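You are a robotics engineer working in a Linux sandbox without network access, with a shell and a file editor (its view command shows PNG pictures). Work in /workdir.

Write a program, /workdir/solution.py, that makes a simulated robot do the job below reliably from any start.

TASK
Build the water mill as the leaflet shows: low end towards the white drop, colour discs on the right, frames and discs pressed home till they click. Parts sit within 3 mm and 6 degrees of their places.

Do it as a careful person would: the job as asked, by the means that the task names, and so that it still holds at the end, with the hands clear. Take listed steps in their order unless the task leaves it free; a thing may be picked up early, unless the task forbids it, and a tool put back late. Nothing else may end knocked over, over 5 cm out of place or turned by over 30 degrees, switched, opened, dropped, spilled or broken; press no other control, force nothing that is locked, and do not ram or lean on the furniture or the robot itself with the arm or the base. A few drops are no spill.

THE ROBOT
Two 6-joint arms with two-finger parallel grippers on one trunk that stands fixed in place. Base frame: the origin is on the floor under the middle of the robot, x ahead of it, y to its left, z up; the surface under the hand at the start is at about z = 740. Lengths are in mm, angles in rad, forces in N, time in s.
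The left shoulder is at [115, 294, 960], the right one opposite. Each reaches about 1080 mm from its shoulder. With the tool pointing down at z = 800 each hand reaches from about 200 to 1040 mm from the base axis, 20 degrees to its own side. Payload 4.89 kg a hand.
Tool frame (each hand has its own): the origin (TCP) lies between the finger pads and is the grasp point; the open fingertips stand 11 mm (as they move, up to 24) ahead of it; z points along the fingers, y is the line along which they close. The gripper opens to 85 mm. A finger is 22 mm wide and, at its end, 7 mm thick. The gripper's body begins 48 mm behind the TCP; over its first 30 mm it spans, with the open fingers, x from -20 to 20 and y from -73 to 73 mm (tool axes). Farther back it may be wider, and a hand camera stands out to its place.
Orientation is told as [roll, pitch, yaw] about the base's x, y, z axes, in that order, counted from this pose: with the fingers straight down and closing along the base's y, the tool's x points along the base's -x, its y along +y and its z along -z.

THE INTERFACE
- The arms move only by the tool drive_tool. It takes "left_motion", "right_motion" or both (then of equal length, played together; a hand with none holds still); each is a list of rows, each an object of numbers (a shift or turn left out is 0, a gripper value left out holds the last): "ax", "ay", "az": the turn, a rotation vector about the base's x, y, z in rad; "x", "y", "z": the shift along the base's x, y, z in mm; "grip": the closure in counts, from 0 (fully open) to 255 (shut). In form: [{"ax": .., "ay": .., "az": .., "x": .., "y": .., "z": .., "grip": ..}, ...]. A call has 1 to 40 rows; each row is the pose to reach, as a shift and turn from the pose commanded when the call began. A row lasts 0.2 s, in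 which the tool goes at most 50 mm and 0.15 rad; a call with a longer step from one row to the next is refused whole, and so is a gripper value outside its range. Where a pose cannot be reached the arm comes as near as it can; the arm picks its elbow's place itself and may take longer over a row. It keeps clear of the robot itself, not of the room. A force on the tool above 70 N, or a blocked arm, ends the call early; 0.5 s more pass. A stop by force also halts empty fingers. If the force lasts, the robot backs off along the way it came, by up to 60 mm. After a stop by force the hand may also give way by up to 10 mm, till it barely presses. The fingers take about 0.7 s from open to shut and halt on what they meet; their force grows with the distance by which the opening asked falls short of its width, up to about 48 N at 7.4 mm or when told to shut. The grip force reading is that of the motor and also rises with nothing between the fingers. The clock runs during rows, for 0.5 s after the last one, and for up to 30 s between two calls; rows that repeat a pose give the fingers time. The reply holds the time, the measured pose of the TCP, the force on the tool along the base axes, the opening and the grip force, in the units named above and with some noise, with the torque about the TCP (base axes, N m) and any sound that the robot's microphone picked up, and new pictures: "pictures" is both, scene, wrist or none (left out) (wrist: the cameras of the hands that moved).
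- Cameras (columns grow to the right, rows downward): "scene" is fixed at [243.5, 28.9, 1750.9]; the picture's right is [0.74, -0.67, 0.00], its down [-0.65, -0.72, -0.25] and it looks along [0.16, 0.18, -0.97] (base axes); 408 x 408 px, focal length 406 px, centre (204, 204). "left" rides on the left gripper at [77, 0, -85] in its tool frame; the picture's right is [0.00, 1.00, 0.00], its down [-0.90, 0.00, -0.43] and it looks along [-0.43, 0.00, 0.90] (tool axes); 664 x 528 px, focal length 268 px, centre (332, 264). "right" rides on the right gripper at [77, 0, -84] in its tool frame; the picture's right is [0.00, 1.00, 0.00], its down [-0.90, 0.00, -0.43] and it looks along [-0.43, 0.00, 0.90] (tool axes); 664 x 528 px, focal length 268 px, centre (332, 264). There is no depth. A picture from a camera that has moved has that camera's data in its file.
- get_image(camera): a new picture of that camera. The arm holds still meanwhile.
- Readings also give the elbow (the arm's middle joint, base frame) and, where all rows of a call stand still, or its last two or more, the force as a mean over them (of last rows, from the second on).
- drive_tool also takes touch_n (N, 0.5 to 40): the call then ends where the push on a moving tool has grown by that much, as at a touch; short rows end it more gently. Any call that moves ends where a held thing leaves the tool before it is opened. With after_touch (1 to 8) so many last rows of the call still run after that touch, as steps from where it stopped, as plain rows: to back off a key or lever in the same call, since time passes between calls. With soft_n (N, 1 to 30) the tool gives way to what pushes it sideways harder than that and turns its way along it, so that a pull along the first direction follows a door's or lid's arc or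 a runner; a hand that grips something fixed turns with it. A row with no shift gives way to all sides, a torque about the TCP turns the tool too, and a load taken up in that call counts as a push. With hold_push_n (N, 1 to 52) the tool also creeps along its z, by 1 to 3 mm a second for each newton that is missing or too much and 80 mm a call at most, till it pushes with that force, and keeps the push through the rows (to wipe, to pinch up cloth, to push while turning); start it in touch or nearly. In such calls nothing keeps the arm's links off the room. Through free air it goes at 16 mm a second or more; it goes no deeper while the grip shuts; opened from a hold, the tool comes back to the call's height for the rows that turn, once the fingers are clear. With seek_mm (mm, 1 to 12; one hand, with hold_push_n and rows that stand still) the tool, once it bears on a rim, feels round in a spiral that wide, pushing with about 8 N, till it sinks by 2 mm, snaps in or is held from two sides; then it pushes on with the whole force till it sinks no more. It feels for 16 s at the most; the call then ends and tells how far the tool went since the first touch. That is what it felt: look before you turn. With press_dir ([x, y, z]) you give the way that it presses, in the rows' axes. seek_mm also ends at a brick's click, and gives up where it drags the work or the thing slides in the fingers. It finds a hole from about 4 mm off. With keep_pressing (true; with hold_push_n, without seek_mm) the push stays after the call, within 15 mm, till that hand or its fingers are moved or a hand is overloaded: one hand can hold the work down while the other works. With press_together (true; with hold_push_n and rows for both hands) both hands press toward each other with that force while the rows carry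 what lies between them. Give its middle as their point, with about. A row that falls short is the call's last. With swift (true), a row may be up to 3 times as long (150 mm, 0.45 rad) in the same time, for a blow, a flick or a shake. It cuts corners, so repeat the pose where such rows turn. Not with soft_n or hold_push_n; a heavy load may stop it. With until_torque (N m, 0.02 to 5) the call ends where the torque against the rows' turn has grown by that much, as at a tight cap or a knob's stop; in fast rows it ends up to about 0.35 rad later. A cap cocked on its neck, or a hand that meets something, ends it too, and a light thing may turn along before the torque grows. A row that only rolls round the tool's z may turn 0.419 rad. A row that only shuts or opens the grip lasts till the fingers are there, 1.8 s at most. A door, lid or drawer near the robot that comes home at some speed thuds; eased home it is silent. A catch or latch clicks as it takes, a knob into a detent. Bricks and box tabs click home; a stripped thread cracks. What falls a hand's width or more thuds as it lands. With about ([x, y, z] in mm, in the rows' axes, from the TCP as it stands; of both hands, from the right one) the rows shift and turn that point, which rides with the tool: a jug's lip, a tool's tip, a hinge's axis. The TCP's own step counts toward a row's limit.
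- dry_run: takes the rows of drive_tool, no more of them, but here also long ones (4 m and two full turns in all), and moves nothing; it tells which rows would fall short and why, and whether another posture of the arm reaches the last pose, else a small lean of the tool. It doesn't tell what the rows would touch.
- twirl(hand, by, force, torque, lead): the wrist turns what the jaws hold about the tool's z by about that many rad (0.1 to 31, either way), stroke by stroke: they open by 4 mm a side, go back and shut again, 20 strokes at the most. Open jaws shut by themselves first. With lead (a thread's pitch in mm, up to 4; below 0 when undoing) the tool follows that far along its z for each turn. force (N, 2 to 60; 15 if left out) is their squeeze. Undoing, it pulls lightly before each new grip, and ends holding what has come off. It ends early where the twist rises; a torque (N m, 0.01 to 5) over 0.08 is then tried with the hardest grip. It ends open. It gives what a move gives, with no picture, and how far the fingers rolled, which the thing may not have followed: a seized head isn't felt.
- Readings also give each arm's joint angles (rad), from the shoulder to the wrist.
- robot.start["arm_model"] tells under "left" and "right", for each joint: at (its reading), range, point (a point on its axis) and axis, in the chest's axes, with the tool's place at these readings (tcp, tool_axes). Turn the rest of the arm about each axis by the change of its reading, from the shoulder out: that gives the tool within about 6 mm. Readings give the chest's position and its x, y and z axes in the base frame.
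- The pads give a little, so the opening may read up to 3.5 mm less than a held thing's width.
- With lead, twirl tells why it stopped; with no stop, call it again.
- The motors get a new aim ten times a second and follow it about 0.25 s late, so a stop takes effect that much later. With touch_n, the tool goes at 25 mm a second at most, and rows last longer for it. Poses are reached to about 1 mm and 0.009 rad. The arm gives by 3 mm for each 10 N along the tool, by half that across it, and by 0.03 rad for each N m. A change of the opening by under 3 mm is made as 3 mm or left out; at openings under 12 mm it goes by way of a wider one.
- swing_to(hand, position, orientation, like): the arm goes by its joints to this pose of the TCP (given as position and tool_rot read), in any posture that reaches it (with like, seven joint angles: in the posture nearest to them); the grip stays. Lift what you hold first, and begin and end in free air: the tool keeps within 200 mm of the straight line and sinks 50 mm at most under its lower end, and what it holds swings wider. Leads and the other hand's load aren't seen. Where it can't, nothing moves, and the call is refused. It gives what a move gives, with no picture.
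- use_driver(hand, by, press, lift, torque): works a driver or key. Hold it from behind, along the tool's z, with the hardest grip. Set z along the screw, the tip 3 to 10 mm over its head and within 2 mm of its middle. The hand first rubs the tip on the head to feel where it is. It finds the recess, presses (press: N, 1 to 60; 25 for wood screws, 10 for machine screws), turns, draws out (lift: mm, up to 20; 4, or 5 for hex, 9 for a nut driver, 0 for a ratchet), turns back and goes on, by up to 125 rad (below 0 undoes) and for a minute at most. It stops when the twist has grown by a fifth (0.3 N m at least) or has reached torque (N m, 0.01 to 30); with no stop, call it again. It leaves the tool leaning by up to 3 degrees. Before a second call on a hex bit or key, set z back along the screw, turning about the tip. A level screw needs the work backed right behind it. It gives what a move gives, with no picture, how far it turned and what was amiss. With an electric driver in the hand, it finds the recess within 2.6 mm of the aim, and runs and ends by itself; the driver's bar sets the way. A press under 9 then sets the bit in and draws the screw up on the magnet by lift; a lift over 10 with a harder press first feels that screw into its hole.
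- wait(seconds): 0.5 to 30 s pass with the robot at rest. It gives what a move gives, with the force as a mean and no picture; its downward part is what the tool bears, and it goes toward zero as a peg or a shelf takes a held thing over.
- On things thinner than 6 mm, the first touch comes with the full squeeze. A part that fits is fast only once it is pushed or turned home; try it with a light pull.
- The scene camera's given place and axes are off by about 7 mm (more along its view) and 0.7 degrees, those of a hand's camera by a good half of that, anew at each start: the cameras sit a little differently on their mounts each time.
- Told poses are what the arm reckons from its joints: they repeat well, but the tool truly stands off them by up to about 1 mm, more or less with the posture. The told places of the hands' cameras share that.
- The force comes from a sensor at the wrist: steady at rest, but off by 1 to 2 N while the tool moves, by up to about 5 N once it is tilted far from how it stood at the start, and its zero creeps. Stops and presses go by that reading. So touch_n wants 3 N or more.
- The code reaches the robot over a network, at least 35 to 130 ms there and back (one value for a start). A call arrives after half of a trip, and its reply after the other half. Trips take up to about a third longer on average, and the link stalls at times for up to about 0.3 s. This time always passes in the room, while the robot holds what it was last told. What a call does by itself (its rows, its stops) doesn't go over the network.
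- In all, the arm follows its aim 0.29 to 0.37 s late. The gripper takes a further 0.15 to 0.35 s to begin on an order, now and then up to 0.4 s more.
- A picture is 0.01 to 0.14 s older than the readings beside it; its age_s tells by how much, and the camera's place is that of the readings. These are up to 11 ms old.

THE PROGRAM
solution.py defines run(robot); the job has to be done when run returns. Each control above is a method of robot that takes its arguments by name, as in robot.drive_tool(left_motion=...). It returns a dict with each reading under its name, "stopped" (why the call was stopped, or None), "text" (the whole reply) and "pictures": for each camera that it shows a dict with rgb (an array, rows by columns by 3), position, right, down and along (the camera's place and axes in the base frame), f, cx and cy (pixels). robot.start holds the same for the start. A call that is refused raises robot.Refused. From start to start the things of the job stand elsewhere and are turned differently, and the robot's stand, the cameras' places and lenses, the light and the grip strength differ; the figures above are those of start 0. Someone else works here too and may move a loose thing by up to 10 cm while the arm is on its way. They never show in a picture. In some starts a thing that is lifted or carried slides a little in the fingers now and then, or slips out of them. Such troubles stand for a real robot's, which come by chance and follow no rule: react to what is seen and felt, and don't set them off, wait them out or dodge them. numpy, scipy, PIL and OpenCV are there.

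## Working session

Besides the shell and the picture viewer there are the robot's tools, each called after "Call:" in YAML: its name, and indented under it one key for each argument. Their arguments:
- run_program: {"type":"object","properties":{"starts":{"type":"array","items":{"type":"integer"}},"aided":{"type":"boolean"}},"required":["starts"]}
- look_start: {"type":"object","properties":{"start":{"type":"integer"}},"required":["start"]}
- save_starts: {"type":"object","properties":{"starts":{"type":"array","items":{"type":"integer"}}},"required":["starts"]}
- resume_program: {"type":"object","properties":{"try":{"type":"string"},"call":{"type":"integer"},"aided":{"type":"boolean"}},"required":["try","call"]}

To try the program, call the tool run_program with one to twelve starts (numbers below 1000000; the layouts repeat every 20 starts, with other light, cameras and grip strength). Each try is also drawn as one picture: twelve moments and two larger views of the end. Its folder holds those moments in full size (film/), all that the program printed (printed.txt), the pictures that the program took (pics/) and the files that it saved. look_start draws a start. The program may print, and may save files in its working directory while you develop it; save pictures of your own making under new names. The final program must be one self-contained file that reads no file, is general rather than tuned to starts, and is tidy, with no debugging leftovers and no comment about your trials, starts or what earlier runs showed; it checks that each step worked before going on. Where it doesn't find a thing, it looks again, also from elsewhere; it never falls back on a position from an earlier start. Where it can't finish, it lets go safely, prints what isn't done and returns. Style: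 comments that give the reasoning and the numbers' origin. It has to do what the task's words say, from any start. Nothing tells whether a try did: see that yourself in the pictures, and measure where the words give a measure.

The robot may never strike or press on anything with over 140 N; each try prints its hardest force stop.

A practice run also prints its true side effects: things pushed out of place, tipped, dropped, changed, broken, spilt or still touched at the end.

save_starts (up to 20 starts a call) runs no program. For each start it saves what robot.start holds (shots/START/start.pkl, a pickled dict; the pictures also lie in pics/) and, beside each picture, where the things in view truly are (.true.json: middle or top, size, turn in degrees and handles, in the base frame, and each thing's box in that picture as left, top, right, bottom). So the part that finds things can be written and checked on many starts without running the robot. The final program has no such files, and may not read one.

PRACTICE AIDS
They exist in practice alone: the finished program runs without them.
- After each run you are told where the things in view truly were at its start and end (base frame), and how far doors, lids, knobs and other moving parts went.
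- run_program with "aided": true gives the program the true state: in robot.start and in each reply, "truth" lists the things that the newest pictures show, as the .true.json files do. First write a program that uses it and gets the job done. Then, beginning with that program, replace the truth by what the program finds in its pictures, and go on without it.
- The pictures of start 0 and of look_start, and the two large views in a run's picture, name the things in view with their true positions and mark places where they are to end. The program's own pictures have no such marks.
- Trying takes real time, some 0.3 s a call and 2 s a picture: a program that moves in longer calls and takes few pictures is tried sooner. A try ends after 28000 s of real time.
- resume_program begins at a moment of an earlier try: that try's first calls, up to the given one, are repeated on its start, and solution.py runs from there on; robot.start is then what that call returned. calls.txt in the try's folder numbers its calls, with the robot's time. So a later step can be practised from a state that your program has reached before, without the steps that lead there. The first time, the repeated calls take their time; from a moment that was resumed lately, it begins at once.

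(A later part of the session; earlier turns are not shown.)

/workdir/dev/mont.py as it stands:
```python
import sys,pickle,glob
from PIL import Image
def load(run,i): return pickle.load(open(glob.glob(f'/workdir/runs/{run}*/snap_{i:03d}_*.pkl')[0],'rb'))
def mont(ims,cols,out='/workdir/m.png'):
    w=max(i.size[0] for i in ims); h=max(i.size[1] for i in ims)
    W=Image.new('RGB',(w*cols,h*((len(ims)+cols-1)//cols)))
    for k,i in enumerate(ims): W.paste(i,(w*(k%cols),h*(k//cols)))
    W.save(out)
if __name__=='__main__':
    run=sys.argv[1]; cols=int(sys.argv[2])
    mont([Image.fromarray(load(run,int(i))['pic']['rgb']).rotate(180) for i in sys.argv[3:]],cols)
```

```bash
cd /workdir && cat src/50_bench.py
```

```text
# ----------------------------------------------------------------- the bench

# The height of each part's origin where it is laid out (in the rack, on the
# chocks, in the socket or on the tray), and the headings that look different.
LAID_OUT = {FRAME: (TABLE + 9, range(0, 360, 6)), FRAME_PAIR: (TABLE + 9, range(0, 360, 6)),
            WHEEL: (TABLE + 47, range(0, 360, 12)), DISC: (TRAY_FLOOR, [0]),
            BRIDGE: (TRAY_FLOOR, range(0, 360, 12)), HOPPER: (TABLE + 8, range(0, 180, 12)),
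            STRAINER: (TRAY_FLOOR, range(0, 180, 12))}
STANDS = {FRAME_PAIR: RACK, WHEEL: CHOCKS, HOPPER: SOCKET}
PARTS = (FRAME, FRAME, WHEEL, WHEEL, BRIDGE, HOPPER, DISC, DISC, STRAINER)
# How far off its place a part may sit in the mill, as (mm, degrees). The task allows 3 and 6. A frame or a
# disc that is yet to be pressed need only have entered: its slot is 17 mm deep, its bore 13.
SEATED, ENTERED = (2.8, 5), {FRAME: (6, 6), DISC: (10, 20)}
# Sights of (heading, elevation, distance) at the table to the left (1) and right (-1) of the basin.
SIGHTS = {-1: [(-35, 60, 430), (-15, 55, 430), (0, 50, 430), (-35, 60, 500)],
          1: [(90, 55, 420), (75, 55, 420), (60, 55, 420), (75, 55, 500)]}


def block(x0=-3000, x1=3000, y0=-3000, y1=3000, z0=0, z1=3000):
    return faces(box(x0, x1, y0, y1, z0, z1))


def righted(shape, T):
    """The same pose; for a round part, the one of its like poses that is turned most as it was laid out."""
    if shape.axis is None:
        return T
    return max((T @ spun("xyz"[shape.axis], angle) for angle in range(360)),
               key=lambda T: T[0, 0] if shape is DISC else T[2, 2])


class Bench(Rig):
    """Finds the things on the table and keeps track of them."""

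    def __init__(self, robot):
        super().__init__(robot)
        self.basin, self.mill, self.trays, self.walls = None, [], {}, []
        self.lost, self.searched = [], []   # parts at their last known poses; (shape, point) examined in vain
        # The left wall is not nearer than the arm reaches out at the start.
        balls = self.left.balls(self.left.T, leeway=LEEWAY)
        self.wall = (balls[:, 1] + balls[:, 3]).max() if balls is not None else 0.0

    def loose(self, *shapes):
        return [t for t in self.things if t.shape in shapes and t not in (*self.mill, self.left.load)]

    def missing(self):
        """The shapes of the parts whose places are not known."""
        shapes = list(PARTS)
        for thing in self.things:
            if thing.shape in shapes:
                shapes.remove(thing.shape)
        return shapes

    def furnish(self):
        """Sets the room's blocks from the places of the basin and the trays.

        The table stands along a wall on the left, with a kitchen counter and
        its oven on the right and the leaflet leaning on the wall behind. Each
        block is drawn at the nearest that these come to the trays. Until a tray
        is found, a high block covers where it and its parts may be.
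        """
        x, y = self.basin.place[:2]
        self.room = [block(z1=TABLE)]
        if 1 in self.trays:
            left = self.trays[1].place
        else:
            left = (x - 60, y + 250)
            self.room.append(block(x0=x - 230, y0=y + 150, z1=TABLE + 190))
        if -1 in self.trays:
            right = self.trays[-1].place
        else:
            right = (x - 75, y - 250)
            self.room.append(block(x0=x - 230, y1=y - 120, z1=TABLE + 90))
        self.walls = [block(y0=max(self.wall + 5, left[1] + 145)), block(x0=x + 370),
                      block(x0=right[0] - 200, y1=right[1] - 160, z1=912),
                      block(x0=right[0] - 50, y1=right[1] - 245, z1=1200)]
        for foot, y0, y1 in ((x + 145, -140, 140), (left[0] + 180, 140, 320), (right[0] + 180, -330, -140)):
            slope = [(foot, TABLE), (foot + 190, 1005), (foot + 190, 3000), (3000, 3000), (3000, TABLE)]
            self.walls.append(faces(prism(slope, 1, y + y0, y + y1)))
        self.room += self.walls

    def on_table(self, points, beyond=0.0):
        """Which points are at most some way inside the walls, the counter and the leaflet."""
        return np.all([(points @ planes[:, :3].T + planes[:, 3]).max(-1) > -beyond for planes in self.walls], axis=0)

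    def park(self, hand):
        """Takes a hand out of the other's way, to beside the trunk."""
        for x, y, z in ((290, 380, 1120), (330, 300, 1150), (350, 220, 1200), (400, 150, 1250)):
            T = shift(x, -y * hand.side, z) @ DOWN
            if gap(hand.T, T)[0] < 10 or self.travel(hand, T):
                return
        raise Trouble(f"the {hand.name} hand has no way back")

    # ---- the first look round

    def spot_basin(self):
        """Roughly where the basin is: the largest patch of its blue on the table."""
        poses = poses_around(shift(600, 200, TABLE), 420, range(0, 180, 15), 20)
        pictures = self.robot.start["pictures"]
        self.room = [block(z1=TABLE), block(x0=250, z1=TABLE + 190), block(y0=self.wall + 5)]
        for hand in (None, self.right, self.left):
            if hand:    # it may have hidden the basin
                self.park(hand)
                pictures = {name: self.robot.get_image(camera=name)["pictures"][name] for name in pictures}
            for name in ("scene", "right", "left"):
                view = View(pictures[name], colour_cast([pictures[name]]))
                for T in best_poses(view, BASIN, poses, 1, 30, least=0.35):
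                    return Thing(BASIN, T)
        raise Trouble("the basin is not to be seen")

    def find_mill(self, view):
        """Seeks the basin far round its last place, its -x end at the white drop; tells if it is found."""
        poses = poses_around(levelled(self.basin.T), 150, range(0, 180, 5), 10)
        hiders = [t for t in (self.left.load,) if t]
        found = search(view, BASIN, poses, hiders, count=5, apart=20, sigma=(15, 15, 5, 0.01, 0.01, 0.2))
        if not found or found[0][0] < (0.5 if len(self.mill) == 1 else 0.3):
            return False
        ways = [levelled(found[0][1].T) @ spun("z", half_turn) for half_turn in (0, 180)]
        if self.trays:      # it is only pushed about, not turned round
            T = min(ways, key=lambda T: gap(T, self.basin.T)[1])
        else:
            drop = np.insert(circle(4, 8, (DROP_X, 0)), 2, BASIN_FLOOR, axis=1)
            white = [view.share("white", apply(T, drop)) for T in ways]
            if max(white) < min(white) + 0.4:
                return False
            T = ways[int(np.argmax(white))]
        T[2, 3] = TABLE
        change = T @ inv(self.basin.T)
        for thing in self.mill:
            thing.T = change @ thing.T
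        return True

    def survey(self):
        """Finds the basin, the trays and the parts, and the left camera's true mount."""
        self.basin, self.trays = self.basin or self.spot_basin(), {}
        self.things, self.mill = [self.basin], [self.basin]
        self.furnish()
        self.park(self.right)
        hand = self.left
        for towards in (0, 45, 90):
            view = self.look_at(hand, self.basin.place, [(towards, 68, 340), (towards, 55, 340)])
            if view and self.find_mill(view):
                break
        else:
            raise Trouble("the basin's white drop is not to be seen")
        self.furnish()
        # The trays flank the basin. Seen from four sides, it also shows how the camera sits.
        over_wheels = self.look_aside(-1)
        close = self.look_at(hand, self.basin.middle, [(45, 50, 250), (30, 55, 270), (60, 60, 270)])
        over_frames = self.look_aside(1)
        views = [v for v in (view, over_wheels, close, over_frames) if v]
        body = Body([self.basin], self.basin.T, (15, 15, 0.4, 0.002, 0.002, 0.1))
        mount = fit(views, [body], reaches=(14, 10, 8, 6, 6, 4, 3, 2, 2), calibrate=True)
        if body.support < 0.7 or not (over_wheels and over_frames):
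            raise Trouble("the basin does not show clearly")
        hand.mount = mount
        for view in views:
            view.mount, view.T = mount, view.told @ mount
        self.take_stock(over_frames, 1, (FRAME_PAIR, BRIDGE, DISC, DISC))
        self.take_stock(over_wheels, -1, (HOPPER, WHEEL, WHEEL, STRAINER))

    def look_aside(self, side):
        return self.look_at(self.left, self.basin.place + [0, 170 * side, 20], SIGHTS[side])

    def take_stock(self, view, side, shapes):
        """Finds the left (1) or right (-1) tray and the parts laid out on it; if need be, from elsewhere."""
        guess = shift(*self.basin.place[:2], TABLE) @ shift(y=265 * side)
        found = search(view, TRAY, poses_around(guess, 120, range(-12, 13, 3), 8), self.things, count=3)
        if not found:
            raise Trouble("a tray is not to be seen")
        tray = self.trays[side] = found[0][1]
        self.things.append(tray)
        self.furnish()
        unseen = self.find_all(view, shapes, tray.place)
        if unseen:      # they stand somewhere there all the same
            x, y, _ = tray.place
            unknown = block(x - 160, x + 160, y - 140, y + 140, z1=TABLE + 190)
            for view in self.look_round(tray.place + 60 * UP, 330, 2, unknown):
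                unseen = self.find_all(view, unseen, tray.place)

    def find_all(self, view, shapes, middle):
        """Seeks parts of some shapes on a tray, then round it; gives the shapes that are not seen."""
        parts, unseen = [], []
        for shape in shapes:
            thing = self.find(view, shape, middle, 150) or self.find(view, shape, middle, 280)
            if thing:
                new = [Thing(FRAME, thing.T @ shift(y=y)) for y in RACK_Y] if shape is FRAME_PAIR else [thing]
                parts += new
                self.things += new + ([Thing(STANDS[shape], thing.T)] if shape in STANDS else [])
            else:
                unseen.append(shape)
        if parts:   # now that it is known what hides what, all fit better
            fit([view], [resting([t], LAID_OUT[t.shape][0]) for t in parts], self.things, (6, 4, 3, 2))
        return unseen

    def find(self, view, shape, near, radius, instead_of=None, to_beat=0.0):
        """A thing of a shape, standing as it was laid out, that is not yet known."""
        height, headings = LAID_OUT[shape]
        known = [t for t in self.things if t is not instead_of]
        poses = poses_around(shift(near[0], near[1], height), radius, headings, 8 if radius > 60 else 5)
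        free = self.on_table(poses[:, :3, 3], 20)
        for twin in (t for t in known if t.shape is shape):
            free &= norm(poses[:, :3, 3] - twin.place, axis=1) > 35
        found = search(view, shape, poses[free], known, count=5) if free.any() else []
        if found and shape is WHEEL:    # only the white axle tells its two ends apart
            ways = np.array([found[0][1].T @ spun("z", half_turn) for half_turn in (0, 180)])
            found = search(view, shape, ways, known, count=2)
        return found[0][1] if found and found[0][0] > max(0.55, to_beat) else None

    # ---- looking again

    def confirm(self, views, thing):
        """Fits a loose thing where it was last seen, and gives its support; 1 if it is hidden."""
        before = thing.T
        if thing.level:
            body = resting([thing], LAID_OUT[thing.shape][0])
        else:   # its turn, and its distance from a single camera, are better known from several close views
            slack = (3, 3, 3 if len(views) > 1 else 0.05, 0.003, 0.003, 0.003)
            body = Body([thing], pose(thing.middle, views[0].T[:3, :3]), slack)
        fit(views, [body], self.things, (8, 6, 4, 3, 2, 2))
        if body.count <= 30 or body.support < 0.5:
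            thing.T = before
        return body.support if body.count > 30 else 1.0

    def refind(self, view, thing):
        """Makes sure of a loose thing's pose just before it is grasped."""
        support = self.confirm([view], thing)
        # A fair fit may still be a wrong one, as when it is off by one row of the strainer's holes.
        found = thing.level and support < 0.85 and self.find(view, thing.shape, thing.place, 30, thing, support)
        if found:
            thing.T = found.T
        elif support < 0.5 and thing is not self.right.load:
            self.forget(thing)
            raise Trouble(f"the {thing.shape.name} is not where it was")

    def fit_mill(self, views, bodies=()):
        """Fits the mill, along with some bodies; tells whether it is still about where it was."""
        parts = [t for t in self.mill if all(t not in body.things for body in bodies)]
        before, mill = [t.T for t in parts], resting(parts, TABLE)
        fit(views, [*bodies, mill], self.things, (8, 6, 4, 3, 2, 2))
        # Where little of it shows, the two edges of its rim can be mixed up, which makes 2.5 mm.
        if mill.count < 150 or mill.support < 0.4:
            for thing, T in zip(parts, before):
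                thing.T = T
        return mill.count < 50 or mill.support > 0.3

    def measure(self, hand, with_mill=True):
        """Fits the held part and the mill in one picture; either may have been shifted.

        Only the left camera's mount is known well, so it also looks at the right hand's load.
        """
        load, others = hand.load, [t for t in self.things if t is not hand.load]
        views = [self.look(hand)] if hand is self.left else self.look_round(load.middle, 240, 2)
        if not views:
            raise Trouble("the hand finds no way to look from")
        for second_try in (False, True):
            before, held, moved = load.T, Body([load], hand.T, IN_HAND), False
            if with_mill:
                moved = not self.fit_mill(views, [held])
            else:
                fit(views, [held], others, (8, 6, 4, 3, 2, 2))
            slid = held.count > 30 and held.support < (0.4 if second_try else 0.6)
            if slid or held.count <= 30:
                load.T = before
            if not (slid or moved) or second_try:
                break
            if slid:
                turns = np.radians(range(-45, 46, 5)) if held.sigma[4] == IN_HAND[4] else [0.0]
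                slides = itertools.product(range(-21, 22, 3), range(-21, 22, 3), turns)
                poses = np.array([hand.T @ step(np.array([x, 0, z, 0, a, 0])) @ hand.hold for x, z, a in slides])
                for support, found in search(views[0], load.shape, poses, others, 6, 6, IN_HAND, hand.T)[:1]:
                    load.T = found.T if support > held.support else load.T
            if moved:
                self.find_mill(views[0])
        hand.carry(load)
        if slid or moved:
            raise Trouble(f"the {load.shape.name if slid else 'mill'} is not where it was")

    def misplaced(self, views, thing):
        """Whether some views show that a part of the mill is off its place."""
        goal, (distance, degrees) = inv(self.basin.T) @ thing.T, ENTERED.get(thing.shape, SEATED)
        part = floating(thing, [max(4, 0.7 * distance)] * 3 + [np.radians(degrees) / 2] * 3)
        there = self.fit_mill(views, [part])
        seen, thing.T = Thing(thing.shape, thing.T), self.basin.T @ goal
        if not there:
            raise Trouble("the mill is not where it was")
        off = norm(seen.middle - thing.middle) > distance or gap(seen.T, thing.T)[1] > np.radians(degrees)
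        return part.count > 30 and (off or part.support < 0.35)

    def check_seat(self, views, thing):
        """Tells if a part of the mill sits right; before it is given up, it is looked at from close by."""
        if not thing.fast and self.misplaced(views, thing):
            if self.misplaced(views + self.look_round(thing.middle, 260, 2), thing):
                self.forget(thing)
        return thing in self.mill

    def look_round(self, point, distance, count=3, unknown=None):
        """Views of a point from several sides, as far apart as the arm can get; it keeps off an `unknown` block."""
        views, headings, room = [], [], self.room
        self.room = room if unknown is None else room + [unknown]
        try:
            for towards in (10, 90, -60, 130, 50, -25, 170, -100):
                if len(views) < count and all(abs(towards - other) > 30 for other in headings):
                    sights = [(towards, elevation, distance + more) for more in (0, 70) for elevation in (55, 68, 42)]
                    view = self.look_at(self.left, point, sights)
                    if view:
                        views.append(view)
                        headings.append(towards)
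        finally:
            self.room = room
        return views

    def review(self):
        """Looks over the whole table, and hunts for each part that is not where it was."""
        ahead = self.look_at(self.left, self.basin.middle, [(0, 65, 470), (20, 55, 470), (45, 55, 470)])
        aside = {side: self.look_aside(side) for side in (-1, 1)}
        views = [view for view in (ahead, *aside.values()) if view]
        if not views:
            raise Trouble("the hand finds no way to look from")
        if not self.fit_mill(views) and not any(self.find_mill(view) and self.fit_mill(views) for view in views):
            raise Trouble("the mill is not to be seen")
        for side, view in aside.items():
            if view:
                self.refind_tray(view, self.trays[side])
        self.furnish()
        # The frames go first, since a fallen one may cover other parts.
        for shape in dict.fromkeys(PARTS):
            for thing in [t for t in self.things if t.shape is shape]:
                if thing in self.mill:
                    self.check_seat(views, thing)
                elif self.confirm(views, thing) < 0.6:
                    self.forget(thing)
            while shape in self.missing() and self.hunt(views, shape):
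                pass

    def refind_tray(self, view, tray):
        """Finds a tray again, in case it has been pushed; its stands are fixed to it."""
        others = [t for t in self.things if t is not tray]
        for support, found in search(view, TRAY, poses_around(tray.T, 100, range(-12, 13, 3), 8), others, count=3)[:1]:
            if support > 0.4 and gap(found.T, tray.T)[0] > 4:
                change = found.T @ inv(tray.T)
                for thing in [t for t in self.things if t.shape in (TRAY, *STANDS.values())
                              and norm(t.place - tray.place) < 170]:
                    thing.T = change @ thing.T

    def forget(self, thing):
        self.things, self.mill = ([t for t in known if t is not thing] for known in (self.things, self.mill))
        self.lost.append(thing)

    def hunt(self, views, shape):
        """Looks closely where a part was last, and at the largest stray patches of its colour; tells if it is found."""
        former = [t for t in self.lost if t.shape is shape]
        spots, mill = [], Obstacles([planes for thing in self.mill for planes in thing.blocks()])
        for view in views:
            for area, middle, _ in itertools.islice(blobs(view.stray(shape, self.things, self.basin.place)), 20):
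                eye, ray = view.T[:3, 3], view.rays(middle)
                for height in range(0, 280, 30):    # it lies on the table or on the mill
                    point = eye + ray * (TABLE + shape.radius / 2 + height - eye[2]) / min(ray[2], -0.1)
                    size = area / (view.scale_at(point) * shape.radius) ** 2
                    borne = not height or mill.distance(np.array([[*point, 0.7 * shape.radius]])) < 0
                    if borne and 0.1 < size < 6 and norm(point - self.basin.place) < 520 and self.on_table(point, 40):
                        spots.append((view, min(size, 1.0), point))

        def agreement(point):
            return sum(max((size / (1 + (norm(point - other) / 35) ** 2) for seen_in, size, other in spots
                            if seen_in is view), default=0) for view in views)

        def failures(point):
            return sum(sought is shape and norm(point - other) < 70 for sought, other in self.searched)

        points = [t.middle for t in former] + sorted((point for _, _, point in spots), key=agreement, reverse=True)
        for _ in range(3 + len(former)):
            if not points:
                break
            point = min(points, key=failures)
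            if self.examine(shape, point, former):
                if shape not in self.missing():
                    self.lost = [t for t in self.lost if t.shape is not shape]
                    self.searched = [spot for spot in self.searched if spot[0] is not shape]
                return True
            self.searched.append((shape, point))
            points = [other for other in points if norm(point - other) > 70]
        return False

    def examine(self, shape, point, former):
        """Looks from close by for parts of a shape near a point; tells if it found one.

        `former` are such parts at their last known poses.
        """
        # However the part lies there, it is within this block.
        (x, y, z), r = point, shape.radius
        views = self.look_round(point, 210 + r, 3, block(x - r, x + r, y - r, y + r, z1=z + r + 10))
        found = []
        while shape in self.missing() and (thing := self.recognise(views, shape, point, former)):
            self.things.append(thing)
            found.append(thing)
        if len(found) > 1:      # one may lean on the other
            fit(views, [floating(thing, LYING) for thing in found], self.things)
        return bool(found)

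    def recognise(self, views, shape, near, former):
        """A part that some close views show near a point, in whatever pose; or None."""
        patches = [patch for view in views for patch in [Patch(view, shape, self.things, near)] if patch.own.any()]
        if len(patches) < 2:
            return None
        guesses = tumble(patches, shape, near)
        if shape.axis is not None:  # its patch is the same with the ends swapped
            middle = shift(*shape.patch_points.mean(0) * np.eye(3)[shape.axis])
            guesses += [T @ middle @ spun("x", 180) @ inv(middle) for T in guesses[:3]]
        guesses += [thing.T for thing in (self.find(patches[0].view, shape, near, 60), *former) if thing]
        twins, rated = [t for t in self.things if t.shape is shape], []
        for T in guesses:
            thing = Thing(shape, T, level=False)
            body = floating(thing, LYING)
            fit(views, [body], self.things, (14, 10, 8, 6, 6, 4, 3, 2, 2))
            for view in views:
                view.T = view.told @ view.mount
            likeness = np.mean([patch.likeness(thing) for patch in patches])
            if body.support > 0.45 and likeness > 0.35 and apply(thing.T, shape.skin)[:, 2].min() > TABLE - 4 \
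                    and all(norm(thing.middle - twin.middle) > 11 for twin in twins):
                rated.append((body.support + likeness, thing))
        if not rated:
            return None
        thing = max(rated, key=lambda pair: pair[0])[1]
        thing.T = righted(shape, thing.T)
        # If it stands as it was laid out, its height and tilt are known better than the pictures tell.
        level = shift(*thing.place[:2], LAID_OUT[shape][0]) @ spun("z", heading(thing.T))
        if norm(apply(level, shape.corners) - apply(thing.T, shape.corners), axis=1).max() < 3:
            thing.T, thing.level = level, True
        return thing
```

```bash
cd /workdir && cat src/40_arms.py
```

```text
# ---------------------------------------------------------------------- arms

DOWN = pose(axes=np.diag([-1.0, 1.0, -1.0]))    # the tool at roll = pitch = yaw = 0
# The hand camera in the tool's axes, from the robot's description.
CAMERA = pose((77, 0, -85), np.array([[0, 1, 0], [-0.9018, 0, -0.4321], [-0.4321, 0, 0.9018]]).T)
FULL_OPENING = 85.0
# A hand stops only where its elbow and wrist are 0.38 rad from straight, and elbow and last joint 0.26 and
# 0.07 rad short of the ends of their ranges. To get from one such pose to the next, they may go nearer.
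LEAST_BEND, MOST_BEND, MOST_ROLL, LEEWAY = 0.376, 2.606, 2.98, 0.12


def tip_ahead(opening):
    """How far the fingertips stand ahead of the TCP: they swing on 55.5 mm links."""
    return -31 + np.sqrt(55.5 ** 2 - (opening / 2 - 6.5) ** 2)


def give(T, force):
    """How far beyond what it rests on the tool has to aim, to press with a force.

    The arm gives more along the tool than across it; the mm for each newton are
    measured ones, with the pads and the wrist's turn.
    """
    return 0.26 * force + 0.2 * (force @ T[:3, 2]) * T[:3, 2]


def leaning(lean, towards, spin=0.0):
    """A tool that points down, leaning by some degrees towards a heading.

    With no spin its camera is on the lower side and it closes level.
    """
    return spun("z", towards) @ spun("y", -lean) @ spun("z", spin) @ DOWN


def posture(side, T, leeway):
    """Joint angles and balls (x, y, z, radius) of an arm for a tool pose; None if it is out of reach.

    The link lengths are those of robot.start["arm_model"]; the elbow is up.
    `side` is -1 for the left arm and 1 for the right.
    """
    base, z = np.array([60, -420 * side, 960.0]), T[:3, 2]
    wrist = T[:3, 3] - 241.8 * z
    x, y = (wrist - base)[:2]
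    if np.hypot(x, y) < 200:
        return None
    yaw = np.arctan2(y, x) - side * np.arcsin(134 / np.hypot(x, y))
    ahead = np.array([np.cos(yaw), np.sin(yaw), 0])
    left = np.array([-ahead[1], ahead[0], 0])
    inward, link = side * left, unit(np.cross(z, left))
    bend = wrist - 100 * link
    forearm_end = bend - 127 * inward
    x, y = (forearm_end - base) @ ahead, forearm_end[2] - base[2]
    q3 = np.arccos(np.clip((x * x + y * y - 425 ** 2 - 392 ** 2) / (2 * 425 * 392), -1, 1))
    q6 = side * np.arctan2(link @ T[:3, 1], -link @ T[:3, 0])
    if max(LEAST_BEND - q3, q3 - MOST_BEND, 3 * (abs(q6) - MOST_ROLL)) > leeway or \
            abs(z @ left) > np.cos(LEAST_BEND - leeway):
        return None
    q2 = np.arctan2(x, y) - np.arctan2(392 * np.sin(q3), 425 + 392 * np.cos(q3))
    q4 = np.pi / 2 + q2 + q3 - np.arctan2(link @ ahead, link[2])
    angles = np.array([side * yaw, q2, q3, (q4 + 1.3) % (2 * np.pi) - 1.3, np.arccos(z @ inward), q6])
    elbow = base + 425 * (np.sin(q2) * ahead + np.cos(q2) * UP)
    # The links before the wrist's middle feel nothing of what they meet, so they have 5 mm to spare.
    links = [(base + 138 * inward, elbow + 138 * inward, 62, 7),
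             (elbow + 27 * inward, elbow + 147 * inward, 65, 3),
             (elbow + 7 * inward, forearm_end, 48, 9),
             (forearm_end - 20 * inward, bend, 49, 4),
             (bend, wrist + 10 * link, 44, 3),
             (wrist - 20 * z, wrist + 150 * z, 42, 5)]
    balls = [np.insert(np.linspace(a, b, count), 3, radius, axis=1) for a, b, radius, count in links]
    return angles, np.vstack(balls)


def gripper_balls(T, opening):
    """Balls that cover the gripper and its camera."""
    half, tip = opening / 2, tip_ahead(opening)
    balls = [(0, 0, -70, 30), (77, 0, -85, 20), (50, 0, -100, 18)]
    for s in (-1, 1):
        balls += [(x, s * (half + 3.5), tip - back, 4) for x in (-7.5, 7.5) for back in (4, 14)]
        balls += [(x, s * (half + 7), tip - 27, 8) for x in (-5, 5)]
        balls += [(0, s * (half + 13), tip - 43, 15), (0, s * (half / 2 + 33), -42, 17),
                  (0, s * (half / 6 + 47), -62, 20)]
    balls = np.array(balls)
    return np.c_[apply(T, balls[:, :3]), balls[:, 3]]


def skin_balls(shape, T):
    return np.insert(apply(T, shape.skin), 3, 1, axis=1)


class Hand:
    """What is known of one hand: measured pose T, commanded pose `aim`, its load."""

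    def __init__(self, name, reply):
        self.name, self.side = name, -1 if name == "left" else 1
        self.cast, self.mount = colour_cast([reply["pictures"][name]]), np.eye(4)
        self.load, self.hold, self.width, self.parting = None, None, None, None
        self.read(reply)
        self.aim, self.samples, self.last_in_reach = self.T, 1, self.T

    def read(self, reply):
        axes = Rotation.from_euler("xyz", reply[self.name + "_tool_rot"]).as_matrix()
        self.T = pose(reply[self.name + "_position"], axes) @ DOWN
        self.force = np.array(reply[self.name + "_ft_force"])
        self.opening = reply[self.name + "_opening"]

    def track(self, sent):
        """Keeps `aim` up to date; `sent` is None if the robot changed it by itself.

        Rows count from the commanded pose, which is not told. The measured pose
        scatters round it by up to 1 mm, so free readings are averaged in.
        """
        if posture(self.side, self.aim, LEEWAY):
            self.last_in_reach = self.aim
        if sent is None:
            self.aim, self.samples = self.T, 1
            return
        self.aim = sent
        distance, angle = gap(self.T, sent)
        if distance < 2 and angle < 0.015 and norm(self.force) < 6:
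            self.samples = min(self.samples + 1, 8)
            self.aim = blend(sent, self.T, 1 / self.samples)

    def carry(self, thing):
        """Notes how a thing sits in the fingers; None when it has been let go."""
        self.load, self.hold = thing, thing and inv(self.T) @ thing.T

    def fingers(self):
        tip, half = tip_ahead(self.opening), self.opening / 2
        pads = [(box(-12, 12, s * (half - 1), s * (half + 12), tip - 60, tip + 1), "dark", None) for s in (-1, 1)]
        return Thing(Shape("fingers", pads), self.T)

    def pads(self):
        """The dark inner faces of the fingers; only their far and end edges show sharply."""
        tip, pieces = tip_ahead(self.opening), []
        outline = [(-11, tip - 32), (-11, tip - 2.5), (-8.5, tip), (8, tip), (8, tip - 32)]
        for side in (-1, 1):
            y = side * self.opening / 2
            pieces += [(prism(outline, 1, y, y + 0.1 * side), "dark", 0),
                       (box(7, 9, y - 0.5, y + 0.5, tip - 33, tip + 1), "dark", None),
                       (box(-12, 9, y - 0.5, y + 0.5, tip - 33, tip - 31), "dark", None)]
        return Thing(Shape("pads", pieces, "dark", spacing=1.0), self.T)

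    def can_follow(self, poses):
        """Whether no joint jumps along a path, as it would past the end of its range."""
        arms = [posture(self.side, T, LEEWAY) for T in poses]
        return None not in arms and np.abs(np.diff([angles for angles, _ in arms], axis=0)).max() < 0.7

    def balls(self, T, opening=None, laden=True, leeway=0.0):
        """The balls of arm, gripper and load at a pose; None if it is out of reach."""
        arm = posture(self.side, T, leeway)
        if arm is None:
            return None
        balls = [arm[1], gripper_balls(T, self.opening if opening is None else opening)]
        if laden and self.load:
            balls.append(skin_balls(self.load.shape, T @ self.hold))
        return np.vstack(balls)


def blend(A, B, share):
    """The pose a share of the way from A to B."""
    axes = turn(share * turn_of(B[:3, :3] @ A[:3, :3].T)) @ A[:3, :3]
    return pose(A[:3, 3] + share * (B[:3, 3] - A[:3, 3]), axes)


def line(A, B, pace=40.0, swing=0.13):
    """Rows straight from A to B, of at most `pace` mm and `swing` rad each."""
    distance, angle = gap(A, B)
    count = max(1, int(np.ceil(max(distance / pace, angle / swing))))
    return [blend(A, B, (k + 1) / count) for k in range(count)]


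def sweep(A, B, extra_turns, pace):
    """Rows from A to B that tip the tool's z the short way and roll it either way."""
    across = np.cross(A[:3, 2], B[:3, 2])
    tilt = unit(across) * np.arctan2(norm(across), A[:3, 2] @ B[:3, 2])
    roll = turn_of((turn(tilt) @ A[:3, :3]).T @ B[:3, :3])[2]
    roll -= extra_turns * 2 * np.pi * np.sign(roll)
    count = max(1, int(np.ceil(max(gap(A, B)[0] / pace, np.hypot(norm(tilt), roll) / 0.14))))
    return [pose(A[:3, 3] + t * (B[:3, 3] - A[:3, 3]), turn(t * tilt) @ A[:3, :3] @ turn([0, 0, t * roll]))
            for t in np.arange(1, count + 1) / count]


def room_between(a, b):
    """The least distance between two sets of balls."""
    return (norm(a[:, None, :3] - b[:, :3], axis=2) - a[:, 3:] - b[:, 3]).min()


class Obstacles:
    """Convex blocks and balls, to measure an arm's distance from."""

    def __init__(self, blocks, balls=None):
        self.blocks, self.planes, self.balls = blocks, np.vstack(blocks), balls
        self.starts = np.cumsum([0] + [len(block) for block in blocks[:-1]])

    def distance(self, balls):
        """The least distance of some balls; -inf for None, a pose out of reach."""
        if balls is None:
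            return -np.inf
        heights = balls[:, :3] @ self.planes[:, :3].T + self.planes[:, 3]
        least = (np.maximum.reduceat(heights, self.starts, axis=1) - balls[:, 3:]).min()
        return least if self.balls is None else min(least, room_between(balls, self.balls))

    def let_pass(self, stations, margin, ends=(np.inf, np.inf)):
        """Whether balls that move through some stations keep a margin all the way.

        At the two ends they need only keep `ends`, and a quarter more for each mm
        further on. No step is so long that they could jump a thin wall.
        """
        if any(balls is None for balls in stations):
            return False
        lengths = [norm(b - a, axis=1).max() + 1e-3 for a, b in zip(stations, stations[1:])]
        marks, gone = np.r_[0, np.cumsum(lengths)], 0.0
        while gone < marks[-1]:
            k = np.searchsorted(marks, gone, side="right") - 1
            balls = stations[k] + (gone - marks[k]) / lengths[k] * (stations[k + 1] - stations[k])
            needed = min(margin, ends[0] + gone / 4, ends[1] + (marks[-1] - gone) / 4)
            spare = self.distance(balls) - needed
            if spare < -1:
                return False
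            gone += max(spare, 4.0)
        return True


class Rig:
    """Moves the hands, keeping them clear of the room, the things and each other."""

    MARGIN = 12.0   # kept free on the way; the arms cut corners by a few mm

    def __init__(self, robot):
        self.robot = robot
        self.left, self.right = Hand("left", robot.start), Hand("right", robot.start)
        self.things, self.room, self.clicks = [], [], 0

    def other(self, hand):
        return self.right if hand is self.left else self.left

    def obstacles(self, hand, ignore=()):
        blocks = list(self.room)
        for thing in self.things:
            if thing is not hand.load and thing not in ignore:
                blocks += thing.blocks()
        other = self.other(hand)
        balls = other.balls(other.T, laden=False, leeway=LEEWAY)
        return Obstacles(blocks, np.array([[*other.T[:3, 3], 250.0]]) if balls is None else balls)

    def rows(self, hand, poses, grip=None):
        rows, turned = [], np.zeros(3)
        for T in poses:
            # Past half a turn, the rotation vector has to go on growing rather than flip.
            short = turn_of(T[:3, :3] @ hand.aim[:3, :3].T)
            turned = min(short, short - 2 * np.pi * unit(short), key=lambda v: norm(v - turned))
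            values = np.r_[T[:3, 3] - hand.aim[:3, 3], turned]
            rows.append(dict(zip(("x", "y", "z", "ax", "ay", "az"), map(float, values))))
            if grip is not None:
                rows[-1]["grip"] = int(round(255 * (1 - np.clip(grip / FULL_OPENING, 0, 1))))
        return rows

    def drive(self, paths, grip=None, **options):
        """Plays poses for one or both hands ({hand: poses}); `grip` is an opening."""
        motions = {hand.name + "_motion": self.rows(hand, poses, grip) for hand, poses in paths.items()}
        try:
            reply = self.robot.drive_tool(**motions, **options)
        except self.robot.Refused as refusal:
            raise Trouble(f"a move was refused: {refusal}")
        for hand in (self.left, self.right):
            hand.read(reply)
        self.clicks += any(sound in str(reply.get("heard")) for sound in ("snap", "click"))
        for hand, poses in paths.items():
            # Only a force holds a hand far off its aim.
            astray = gap(hand.T, poses[-1])[0] > 8 and norm(hand.force) < 8
            own = astray or reply["stopped"] or "out of reach" in reply["text"]
            hand.track(None if own else poses[-1])
        for hand in (hand for hand in paths if hand.load):
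            load = hand.load
            load.T = hand.T @ hand.hold
            if "left the tool" in str(reply["stopped"]) or hand.opening < hand.width - 5:
                self.things.remove(load)
                hand.carry(None)
                raise Trouble(f"the {load.shape.name} has left the fingers")
        return reply

    def follow(self, hand, poses, grip=None):
        """Plays a path through free air, and makes sure that the hand arrived."""
        for first in range(0, len(poses), 20):
            part = poses[first:first + 20]
            reply = self.drive({hand: part}, grip)
            if reply["stopped"] or gap(hand.T, part[-1])[0] > 6:
                hand.track(None)
                raise Trouble(f"the {hand.name} hand fell short: {reply['stopped'] or 'out of reach'}")

    def slide(self, hand, goal, pace=20.0):
        """Goes straight to a pose close by, on a way that the caller knows to be free."""
        self.follow(hand, line(hand.aim, goal, pace) + [goal])

    def feel(self, hand, goal, force, pace=5.0):
        """Goes straight towards a pose until it touches with a force; tells if it did."""
        poses = line(hand.aim, goal, max(pace, gap(hand.aim, goal)[0] / 38))
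        return bool(self.drive({hand: poses}, touch_n=force)["stopped"])

    def grip(self, hand, opening):
        self.drive({hand: [hand.aim] * 2}, opening)

    def reachable(self, hand, poses):
        """Asks the robot, which also knows where it would meet itself."""
        some = poses[::-1][::len(poses) // 30 + 1][::-1]
        try:
            text = self.robot.dry_run(**{hand.name + "_motion": self.rows(hand, some)})["text"]
        except self.robot.Refused:
            return False
        return "short" not in text

    def routes(self, hand, goal, opening, leeway):
        """Clear paths to a pose that go up, across and down; the lower and straighter ones first."""
        start, obstacles = hand.aim, self.obstacles(hand)
        pace = 35.0 if hand.load else 48.0

        def room(T):
            return obstacles.distance(hand.balls(T, opening, leeway=leeway))

        def passes(poses, *limits):
            return obstacles.let_pass([hand.balls(T, opening, leeway=leeway) for T in poses], *limits)

        if obstacles.distance(hand.balls(goal, opening)) < 0:
            return
        # Straight down, the hand may pass as close to things as it ends; straight up, it goes as it came.
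        close = min(room(start), 0), min(room(goal), 3)
        top, levels = max(start[2, 3], goal[2, 3]), [(start, goal)]
        rises = [(top + more - start[2, 3], top + more - goal[2, 3])
                 for more in (0, 15, 30, 45, 60, 80, 100, 125, 150, 180, 230)]
        # Far out the arm cannot get as high as close by, so the way across may have to slope.
        for first, last in rises + [(50, 0), (0, 50), (50, 50), (110, 0), (0, 110)]:
            A, B = shift(z=first) @ start, shift(z=last) @ goal
            if passes([start] + line(start, A), close[0]) and passes([B] + line(B, goal), close[1]):
                levels.append((A, B))
        # Without a straight way, go by a place nearer to the robot.
        middle = (start[:2, 3] + goal[:2, 3]) / 2
        for via, (A, B), extra_turns in itertools.product(
                (None, middle - [90, 0], (480, -120 * hand.side), (380, -250 * hand.side)), levels, (0, 1)):
            across = sweep(A, B, extra_turns, pace)
            if via is not None:
                across = detour(A, across, np.r_[via, max(A[2, 3], B[2, 3])], pace)
            # The arm lags by a row or two, so it waits at the corners.
            up = line(start, A, pace) + [A, A] if A[2, 3] > start[2, 3] + 1 else []
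            down = [B, B] + line(B, goal, pace) if B[2, 3] > goal[2, 3] + 1 else []
            path = up + across + down + [goal]
            if passes([A] + across, self.MARGIN, (room(A), room(B))) and hand.can_follow([start] + path):
                yield path

    def travel(self, hand, goal, opening=None):
        """Goes to a pose by a clear path, if need be with another opening; tells whether there was one."""
        if not posture(hand.side, hand.aim, LEEWAY):    # a short move has taken it to the edge of its reach
            self.slide(hand, hand.last_in_reach)
        paths = itertools.chain(self.routes(hand, goal, opening, 0.0), self.routes(hand, goal, opening, LEEWAY))
        for path in itertools.islice(paths, 4):
            if self.reachable(hand, path):
                if opening is not None and opening < hand.opening - 3:      # the path has no room for more
                    self.grip(hand, opening)
                self.follow(hand, path, opening)
                return True
        return False

    def work_free(self, hand):
        """Takes a hemmed-in hand up and aside, each step to where it and its load have the most room."""
        obstacles, path = self.obstacles(hand), [hand.aim]
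        steps = [shift(*10 * unit((x, y, 1))) for x, y in itertools.product((0, -1, 1, -3, 3), repeat=2)]

        def room(T):
            return obstacles.distance(hand.balls(T, leeway=LEEWAY))

        while room(path[-1]) < self.MARGIN and len(path) < 16:
            path.append(max((S @ path[-1] for S in steps), key=lambda T: room(T) + 0.3 * T[2, 3]))
        if len(path) > 1:
            self.follow(hand, path[1:] + path[-1:])

    def look(self, hand):
        picture = self.robot.get_image(camera=hand.name)["pictures"][hand.name]
        view = View(picture, hand.cast, hand.mount)
        view.hiders, view.pads = [self.left.fingers(), self.right.fingers()], hand.pads()
        return view

    def look_at(self, hand, point, sights):
        """A view of a point from the first sight (heading, elevation, distance) in reach."""
        obstacles = self.obstacles(hand)
        for (towards, elevation, distance), roll in itertools.product(sights, (0, 35, -35)):
            # The point goes 12 degrees off the picture's middle, away from the fingers.
            sight = spun("z", towards) @ spun("y", 90 + elevation) @ spun("z", roll + 90)
            camera = shift(*point) @ sight @ shift(z=-distance) @ spun("x", -12)
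            T = camera @ inv(CAMERA)
            if obstacles.distance(hand.balls(T, FULL_OPENING)) > self.MARGIN and self.travel(hand, T):
                if hand.opening < FULL_OPENING - 5:     # open fingers hide least
                    self.grip(hand, FULL_OPENING)
                return self.look(hand)
        return None


def detour(start, poses, via, pace):
    """The turns of a path, played along two straight legs through a place."""
    corners = np.array([start[:3, 3], via, poses[-1][:3, 3]])
    lengths = np.r_[0, np.cumsum(norm(np.diff(corners, axis=0), axis=1))]
    poses, count = [start] + poses, max(len(poses), int(np.ceil(lengths[-1] / pace)))
    path = []
    for t in np.arange(1, count + 1) / count:
        k = min(int(t * (len(poses) - 1)), len(poses) - 2)
        axes = blend(poses[k], poses[k + 1], t * (len(poses) - 1) - k)[:3, :3]
        path.append(pose([np.interp(t * lengths[-1], lengths, c) for c in corners.T], axes))
    return path
```

```bash
cd /workdir && ls runs/048_start79 | head -20; grep -n -i -E "blocked|fell short|INJECT|Setback" runs/048_start79/log.txt | head -20
```

```text
calls.txt
cp_014.pkl
cp_034.pkl
cp_045.pkl
cp_064.pkl
cp_076.pkl
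cp_110.pkl
cp_129.pkl
cp_150.pkl
cp_172.pkl
cp_187.pkl
cp_220.pkl
cp_243.pkl
cp_259.pkl
cp_279.pkl
cp_307.pkl
cp_337.pkl
film
film.png
fit_014.jpg
133:INJECT drop of wheel at [358. 147. 926.]
136:Setback: injected.
235:#158 t267.5 r 3r g255  p[347.3, 31.3, 829.6] F[2.0, 1.5, -1.5] M[0.0, 0.24, 0.19] o0.0 stopped in row 3 (right hand): the arm was blocked (forearm on something outside); the commanded pose is now t 
236:Setback: the right hand fell short: stopped in row 3 (right hand): the arm was blocked (forearm on something outside); the commanded pose is now the measured one.
289:INJECT drop of disc at [373. 227. 965.]
292:Setback: injected.
417:INJECT drop of hopper at [309. -49. 773.]
420:Setback: injected.
```

```bash
cd /workdir && sed -n 205,245p runs/048_start79/log.txt | cut -c1-330; ls runs/048_start79/film; cat dev/lib.py | head -80
```

```text
#138 t232.0 l 20r  p[326.6, 157.6, 924.0] F[0.3, 0.0, -0.8] M[0.05, 0.03, -0.03] o47.5  
#139 t235.8 l 15r  p[349.3, 28.0, 823.7] F[0.8, 0.2, -0.4] M[0.0, 0.09, 0.04] o47.5  
#140 look left
   fit disc sup 0.91 n 76 dx [0.08 0.42 0.99] [-0.35 -2.31 -0.24] -> [350.8  51.  814.3] [-92.75  -0.02 176.29]
   fit basin sup 0.77 n 333 dx [-1.15  2.85 -0.08] [-0.16 -0.16 -0.81] -> [397.  148.2 739.9] [-0.16 -0.16 -4.87]
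#141 t237.5 l 2r  p[348.1, 45.9, 825.9] F[1.2, -1.0, -0.8] M[0.16, 0.12, 0.05] o47.5  
#142 look left
   fit disc sup 0.87 n 89 dx [-0.74  0.37  0.86] [-0.13 -0.02 -0.11] -> [349.6  69.5 815.1] [-90.07   0.21 175.57]
   fit basin sup 0.84 n 363 dx [-0.06 -0.32 -0.18] [-0.11 -0.04  0.73] -> [396.9 147.9 739.8] [-0.11 -0.04 -4.14]
#143 t239.3 l 2r  p[349.8, 48.0, 826.3] F[0.8, -0.7, -0.4] M[0.09, 0.1, 0.02] o47.5  
#144 t241.3 l 6r {'touch_n': 5} p[350.4, 54.2, 826.1] F[0.5, -0.9, -0.3] M[0.11, 0.09, 0.02] o47.5  
#145 look left
   fit disc sup 0.85 n 92 dx [ 0.06 -0.3  -0.33] [-0.01  0.05 -0.17] -> [352.   77.6 815.5] [-89.8    0.09 176.02]
   fit basin sup 0.86 n 379 dx [ 0.06 -0.08 -0.1 ] [-0.15 -0.05 -0.24] -> [397.  147.8 739.9] [-0.15 -0.05 -4.38]
#146 t244.1 l 7r {'touch_n': 5} p[350.1, 62.3, 826.0] F[1.0, -0.1, -0.4] M[0.03, 0.13, 0.04] o47.5  
#147 look left
   fit disc sup 0.87 n 91 dx [ 0.41  0.03 -0.16] [-0.1  -0.06 -0.11] -> [351.8  85.2 815.3] [-89.86   0.02 175.68]
   fit basin sup 0.87 n 386 dx [-0.   -0.17 -0.26] [-0.12 -0.06  0.  ] -> [397.  147.6 739.7] [-0.12 -0.06 -4.38]
#148 t246.2 l 2r g75  p[350.0, 62.2, 826.1] F[0.9, -0.1, -0.2] M[0.03, 0.11, 0.02] o60.4  
#149 t247.8 l 4r  p[348.2, 37.8, 841.3] F[0.5, -0.1, -1.0] M[0.08, 0.06, -0.01] o60.4  
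#150 look left
   fit disc sup 1.00 n 110 dx [0.36 0.05 1.56] [-3.09 -0.78 -0.  ] -> [351.5  84.5 815.8] [-92.97   0.08 176.41]
   fit basin sup 0.80 n 518 dx [-0.13  0.26 -0.22] [-0.13 -0.19 -0.18] -> [396.8 147.9 739.8] [-0.13 -0.19 -4.55]
== checkpoint 150 after call 150
===== lower disc cpu 25
#152 t250.7 l 2r g255  p[348.3, 37.9, 841.3] F[0.5, 0.1, -1.1] M[0.06, 0.06, -0.02] o0.0  
#153 t255.5 l 20r g255  p[358.7, 176.7, 900.9] F[0.2, 1.1, -0.3] M[-0.15, 0.01, 0.03] o0.0  
#154 t258.9 l 13r g255  p[364.0, 245.4, 832.4] F[-0.5, 1.1, -0.5] M[-0.15, -0.07, 0.1] o0.0  
#156 t261.3 r 2r g255  p[290.2, -379.5, 1120.4] F[-0.5, 0.5, 0.0] M[-0.07, -0.09, -0.02] o0.0  
#157 t266.1 r 20r g255  p[346.9, 31.2, 911.4] F[1.7, 1.4, -0.4] M[-0.06, 0.2, 0.18] o0.0  
#158 t267.5 r 3r g255  p[347.3, 31.3, 829.6] F[2.0, 1.5, -1.5] M[0.0, 0.24, 0.19] o0.0 stopped in row 3 (right hand): the arm was blocked (forearm on something outside); the commanded pose is now t 
Setback: the right hand fell short: stopped in row 3 (right hand): the arm was blocked (forearm on something outside); the commanded pose is now the measured one.
#160 t272.8 r 20r  p[298.9, -316.9, 1119.7] F[-0.1, 0.6, -0.4] M[-0.08, 0.0, -0.01] o0.0  
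#161 t274.2 r 3r  p[290.0, -380.0, 1120.1] F[0.4, 0.8, -0.2] M[-0.09, 0.07, -0.03] o0.0  
#163 t279.5 l 20r  p[283.4, 120.1, 1310.8] F[-0.1, 0.7, -0.1] M[-0.07, 0.0, -0.02] o0.0  
#164 t282.7 l 12r  p[243.2, 58.7, 1081.2] F[0.7, 0.2, 0.5] M[0.0, 0.11, 0.03] o0.0  
#165 t284.9 l 2r g0  p[243.1, 58.5, 1080.7] F[0.6, 0.1, -0.2] M[0.02, 0.05, 0.02] o84.8  
#166 look left
#168 t287.1 l 5r  p[300.6, 43.9, 1072.4] F[-0.9, 0.7, -0.1] M[-0.08, -0.1, 0.01] o84.8  
#169 look left
#171 t291.6 l 17r  p[397.0, 179.0, 1052.7] F[0.6, 0.3, -0.4] M[-0.03, 0.09, -0.02] o84.8  
00_0s.png
01_28s.png
02_68s.png
03_91s.png
04_116s.png
05_148s.png
06_211s.png
07_266s.png
08_334s.png
09_412s.png
10_573s.png
11_640s.png
import sys,glob,pickle,json,time
sys.path.insert(0,'/workdir/dev')
exec(''.join(open(f).read() for f in sorted(glob.glob('/workdir/src/[0-9]*.py'))))
from PIL import Image
from mont import load,mont
def overlay(view,things,sc=2,crop=None,others=()):
    im=cv2.resize((255*(view.image/255.)**0.8).astype('uint8'),None,fx=sc,fy=sc,interpolation=cv2.INTER_CUBIC)
    allp=[]
    for t in things:
        P,n,c,_,s=visible_edges(view,t,[o for o in [*things,*others] if o is not t]+(view.hiders if t.shape.name!='pads' else [])); uv=view.project(apply(t.T,P)); allp.append(uv)
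        for p,sl in zip(uv,s):
            q=np.round((p+0.5)*sc-0.5).astype(int); k=1+(sc>1.5); im[q[1]:q[1]+k,q[0]:q[0]+k]=(255,0,255) if sl else (0,255,255)
    if crop and allp:
        a=np.vstack(allp); lo=np.maximum(a.min(0)-crop,0)*sc; hi=(a.max(0)+crop)*sc
        im=im[int(lo[1]):int(hi[1]),int(lo[0]):int(hi[0])]
    return Image.fromarray(im[::-1,::-1].copy())
NAMES={'mill basin':(BASIN,90,740),'side frame':(FRAME,90,749),'paddle wheel':(WHEEL,-93+3,787),'colour disc':(DISC,0,745),'yellow bridge':(BRIDGE,90,745),'orange hopper':(HOPPER,90,748),'hopper strainer':(STRAINER,90,745),'frame tray':(TRAY,90,740),'wheel tray':(TRAY,90,740)}
def true_things(lst):
    out=[]
    for t in lst:
        if t['name'] in NAMES:
            sh,dy,z=NAMES[t['name']]; out.append(Thing(sh,shift(*t['centre'][:2],z)@spun('z',t['yaw']+dy)))
    return out
def show(T): return f"{T[:3,3].round(1)} {Rotation.from_matrix(T[:3,:3]).as_euler('xyz',True).round(2)}"
_h=open('/workdir/dev/hooks.py').read()
SHAPES={k:s for k,s in list(globals().items()) if isinstance(s,Shape)}
class Spy: pass
exec(_h[_h.index('def freeze'):_h.index('def checkpoint')])
def runpath(run):
    r,_,st=str(run).partition('_'); return glob.glob(f'/workdir/runs/{int(r):03d}_start{st or "*"}')[0]
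def getview(run,n):
    pic,name,st,truth=pickle.load(open(f'{runpath(run)}/view_{n:03d}.pkl','rb')); j=thaw(st,{},None); h=getattr(j,name)
    v=View(pic,h.cast,h.mount); v.hiders=[j.left.fingers(),j.right.fingers()]; v.pads=h.pads(); return v,j,h
def getcp(run,name): return thaw(pickle.load(open(f'{runpath(run)}/cp_{name}.pkl','rb'))[1],{},None)
np.set_printoptions(suppress=True,linewidth=200)
def residuals(v,t,others,key=None):
    P,n,c,s,b=visible_edges(v,t,[o for o in others if o is not t]+v.hiders); W=apply(t.T,P)
    m,su=find_edges(v,v.project(W),n,c,b,2); d=apply(inv(v.T),W)[:,2]; mm=m*d/v.focal
    G={}
    for p,x,w,sl,nn,cc in zip(P,mm,su,s,n,c): G.setdefault(key(p,sl,nn,cc),[]).append((x,w))
    for k in sorted(G):
        a=np.array(G[k]); ok=a[:,1]>0.15
        if len(a)>=5: print('     ',k,len(a),ok.sum(),round(np.median(a[ok,0]),2) if ok.any() else None)
def why(j,h,T,opening,ignore=()):
    a=posture(h.side,T,0)
    if a is None: return 'IK'
    b=h.balls(T,opening)
    if b is None: return f'roll{a[0][5]:.1f}'
    best=[]
    def d(planes): 
        x=(b[:,:3]@planes[:,:3].T+planes[:,3]).max(1)-b[:,3]; return x.min(),x.argmin()
    for k,p in enumerate(j.room): best.append((*d(p),f'room{k}'))
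    for t in j.things:
        if t is not h.load and t not in ignore:
            for p in t.blocks(): best.append((*d(p),t.shape.name))
    o=j.other(h); ob=o.balls(o.T); x=norm(b[:,None,:3]-ob[:,:3],axis=2)-b[:,3:]-ob[:,3]; best.append((x.min(),x.min(1).argmin(),'arm'))
    c,k,nm=min(best); part=['upper','elbow','fore','w1','w2','w3','body','cam','finger','load'][np.searchsorted([7,10,19,23,26,31,32,34,52],k,side='right')]
    return f'{c:.0f}:{part}-{nm}'
def supportpic(v,things,others,sc=4,crop=None):
    im=cv2.resize((255*(v.image/255.)**0.6).astype('uint8'),None,fx=sc,fy=sc,interpolation=cv2.INTER_CUBIC)
    for t in things:
        P,n,c,s,b=visible_edges(v,t,[o for o in dict.fromkeys([*things,*others]) if o is not t]+v.hiders); uv=v.project(apply(t.T,P))
        if len(P)<5: continue
        m,su=find_edges(v,uv,n,c,b,2); cov=v.covered(uv-2*n,t.shape.colour)
        for p,sl,mm,ss,cc in zip(uv,s,m,su,cov):
            q=np.round((p+0.5)*sc-0.5).astype(int)
            col=(90,90,90) if cc else (0,255,0) if ss>0.2 and abs(mm)<1.2 else (255,160,0) if ss>0.2 else (255,0,0)
            cv2.circle(im,tuple(map(int,q)),2 if sl else 1,col,-1)
    im=im[::-1,::-1]
    if crop: im=im[crop[1]*sc:crop[3]*sc,crop[0]*sc:crop[2]*sc]
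    return Image.fromarray(im.copy())
```

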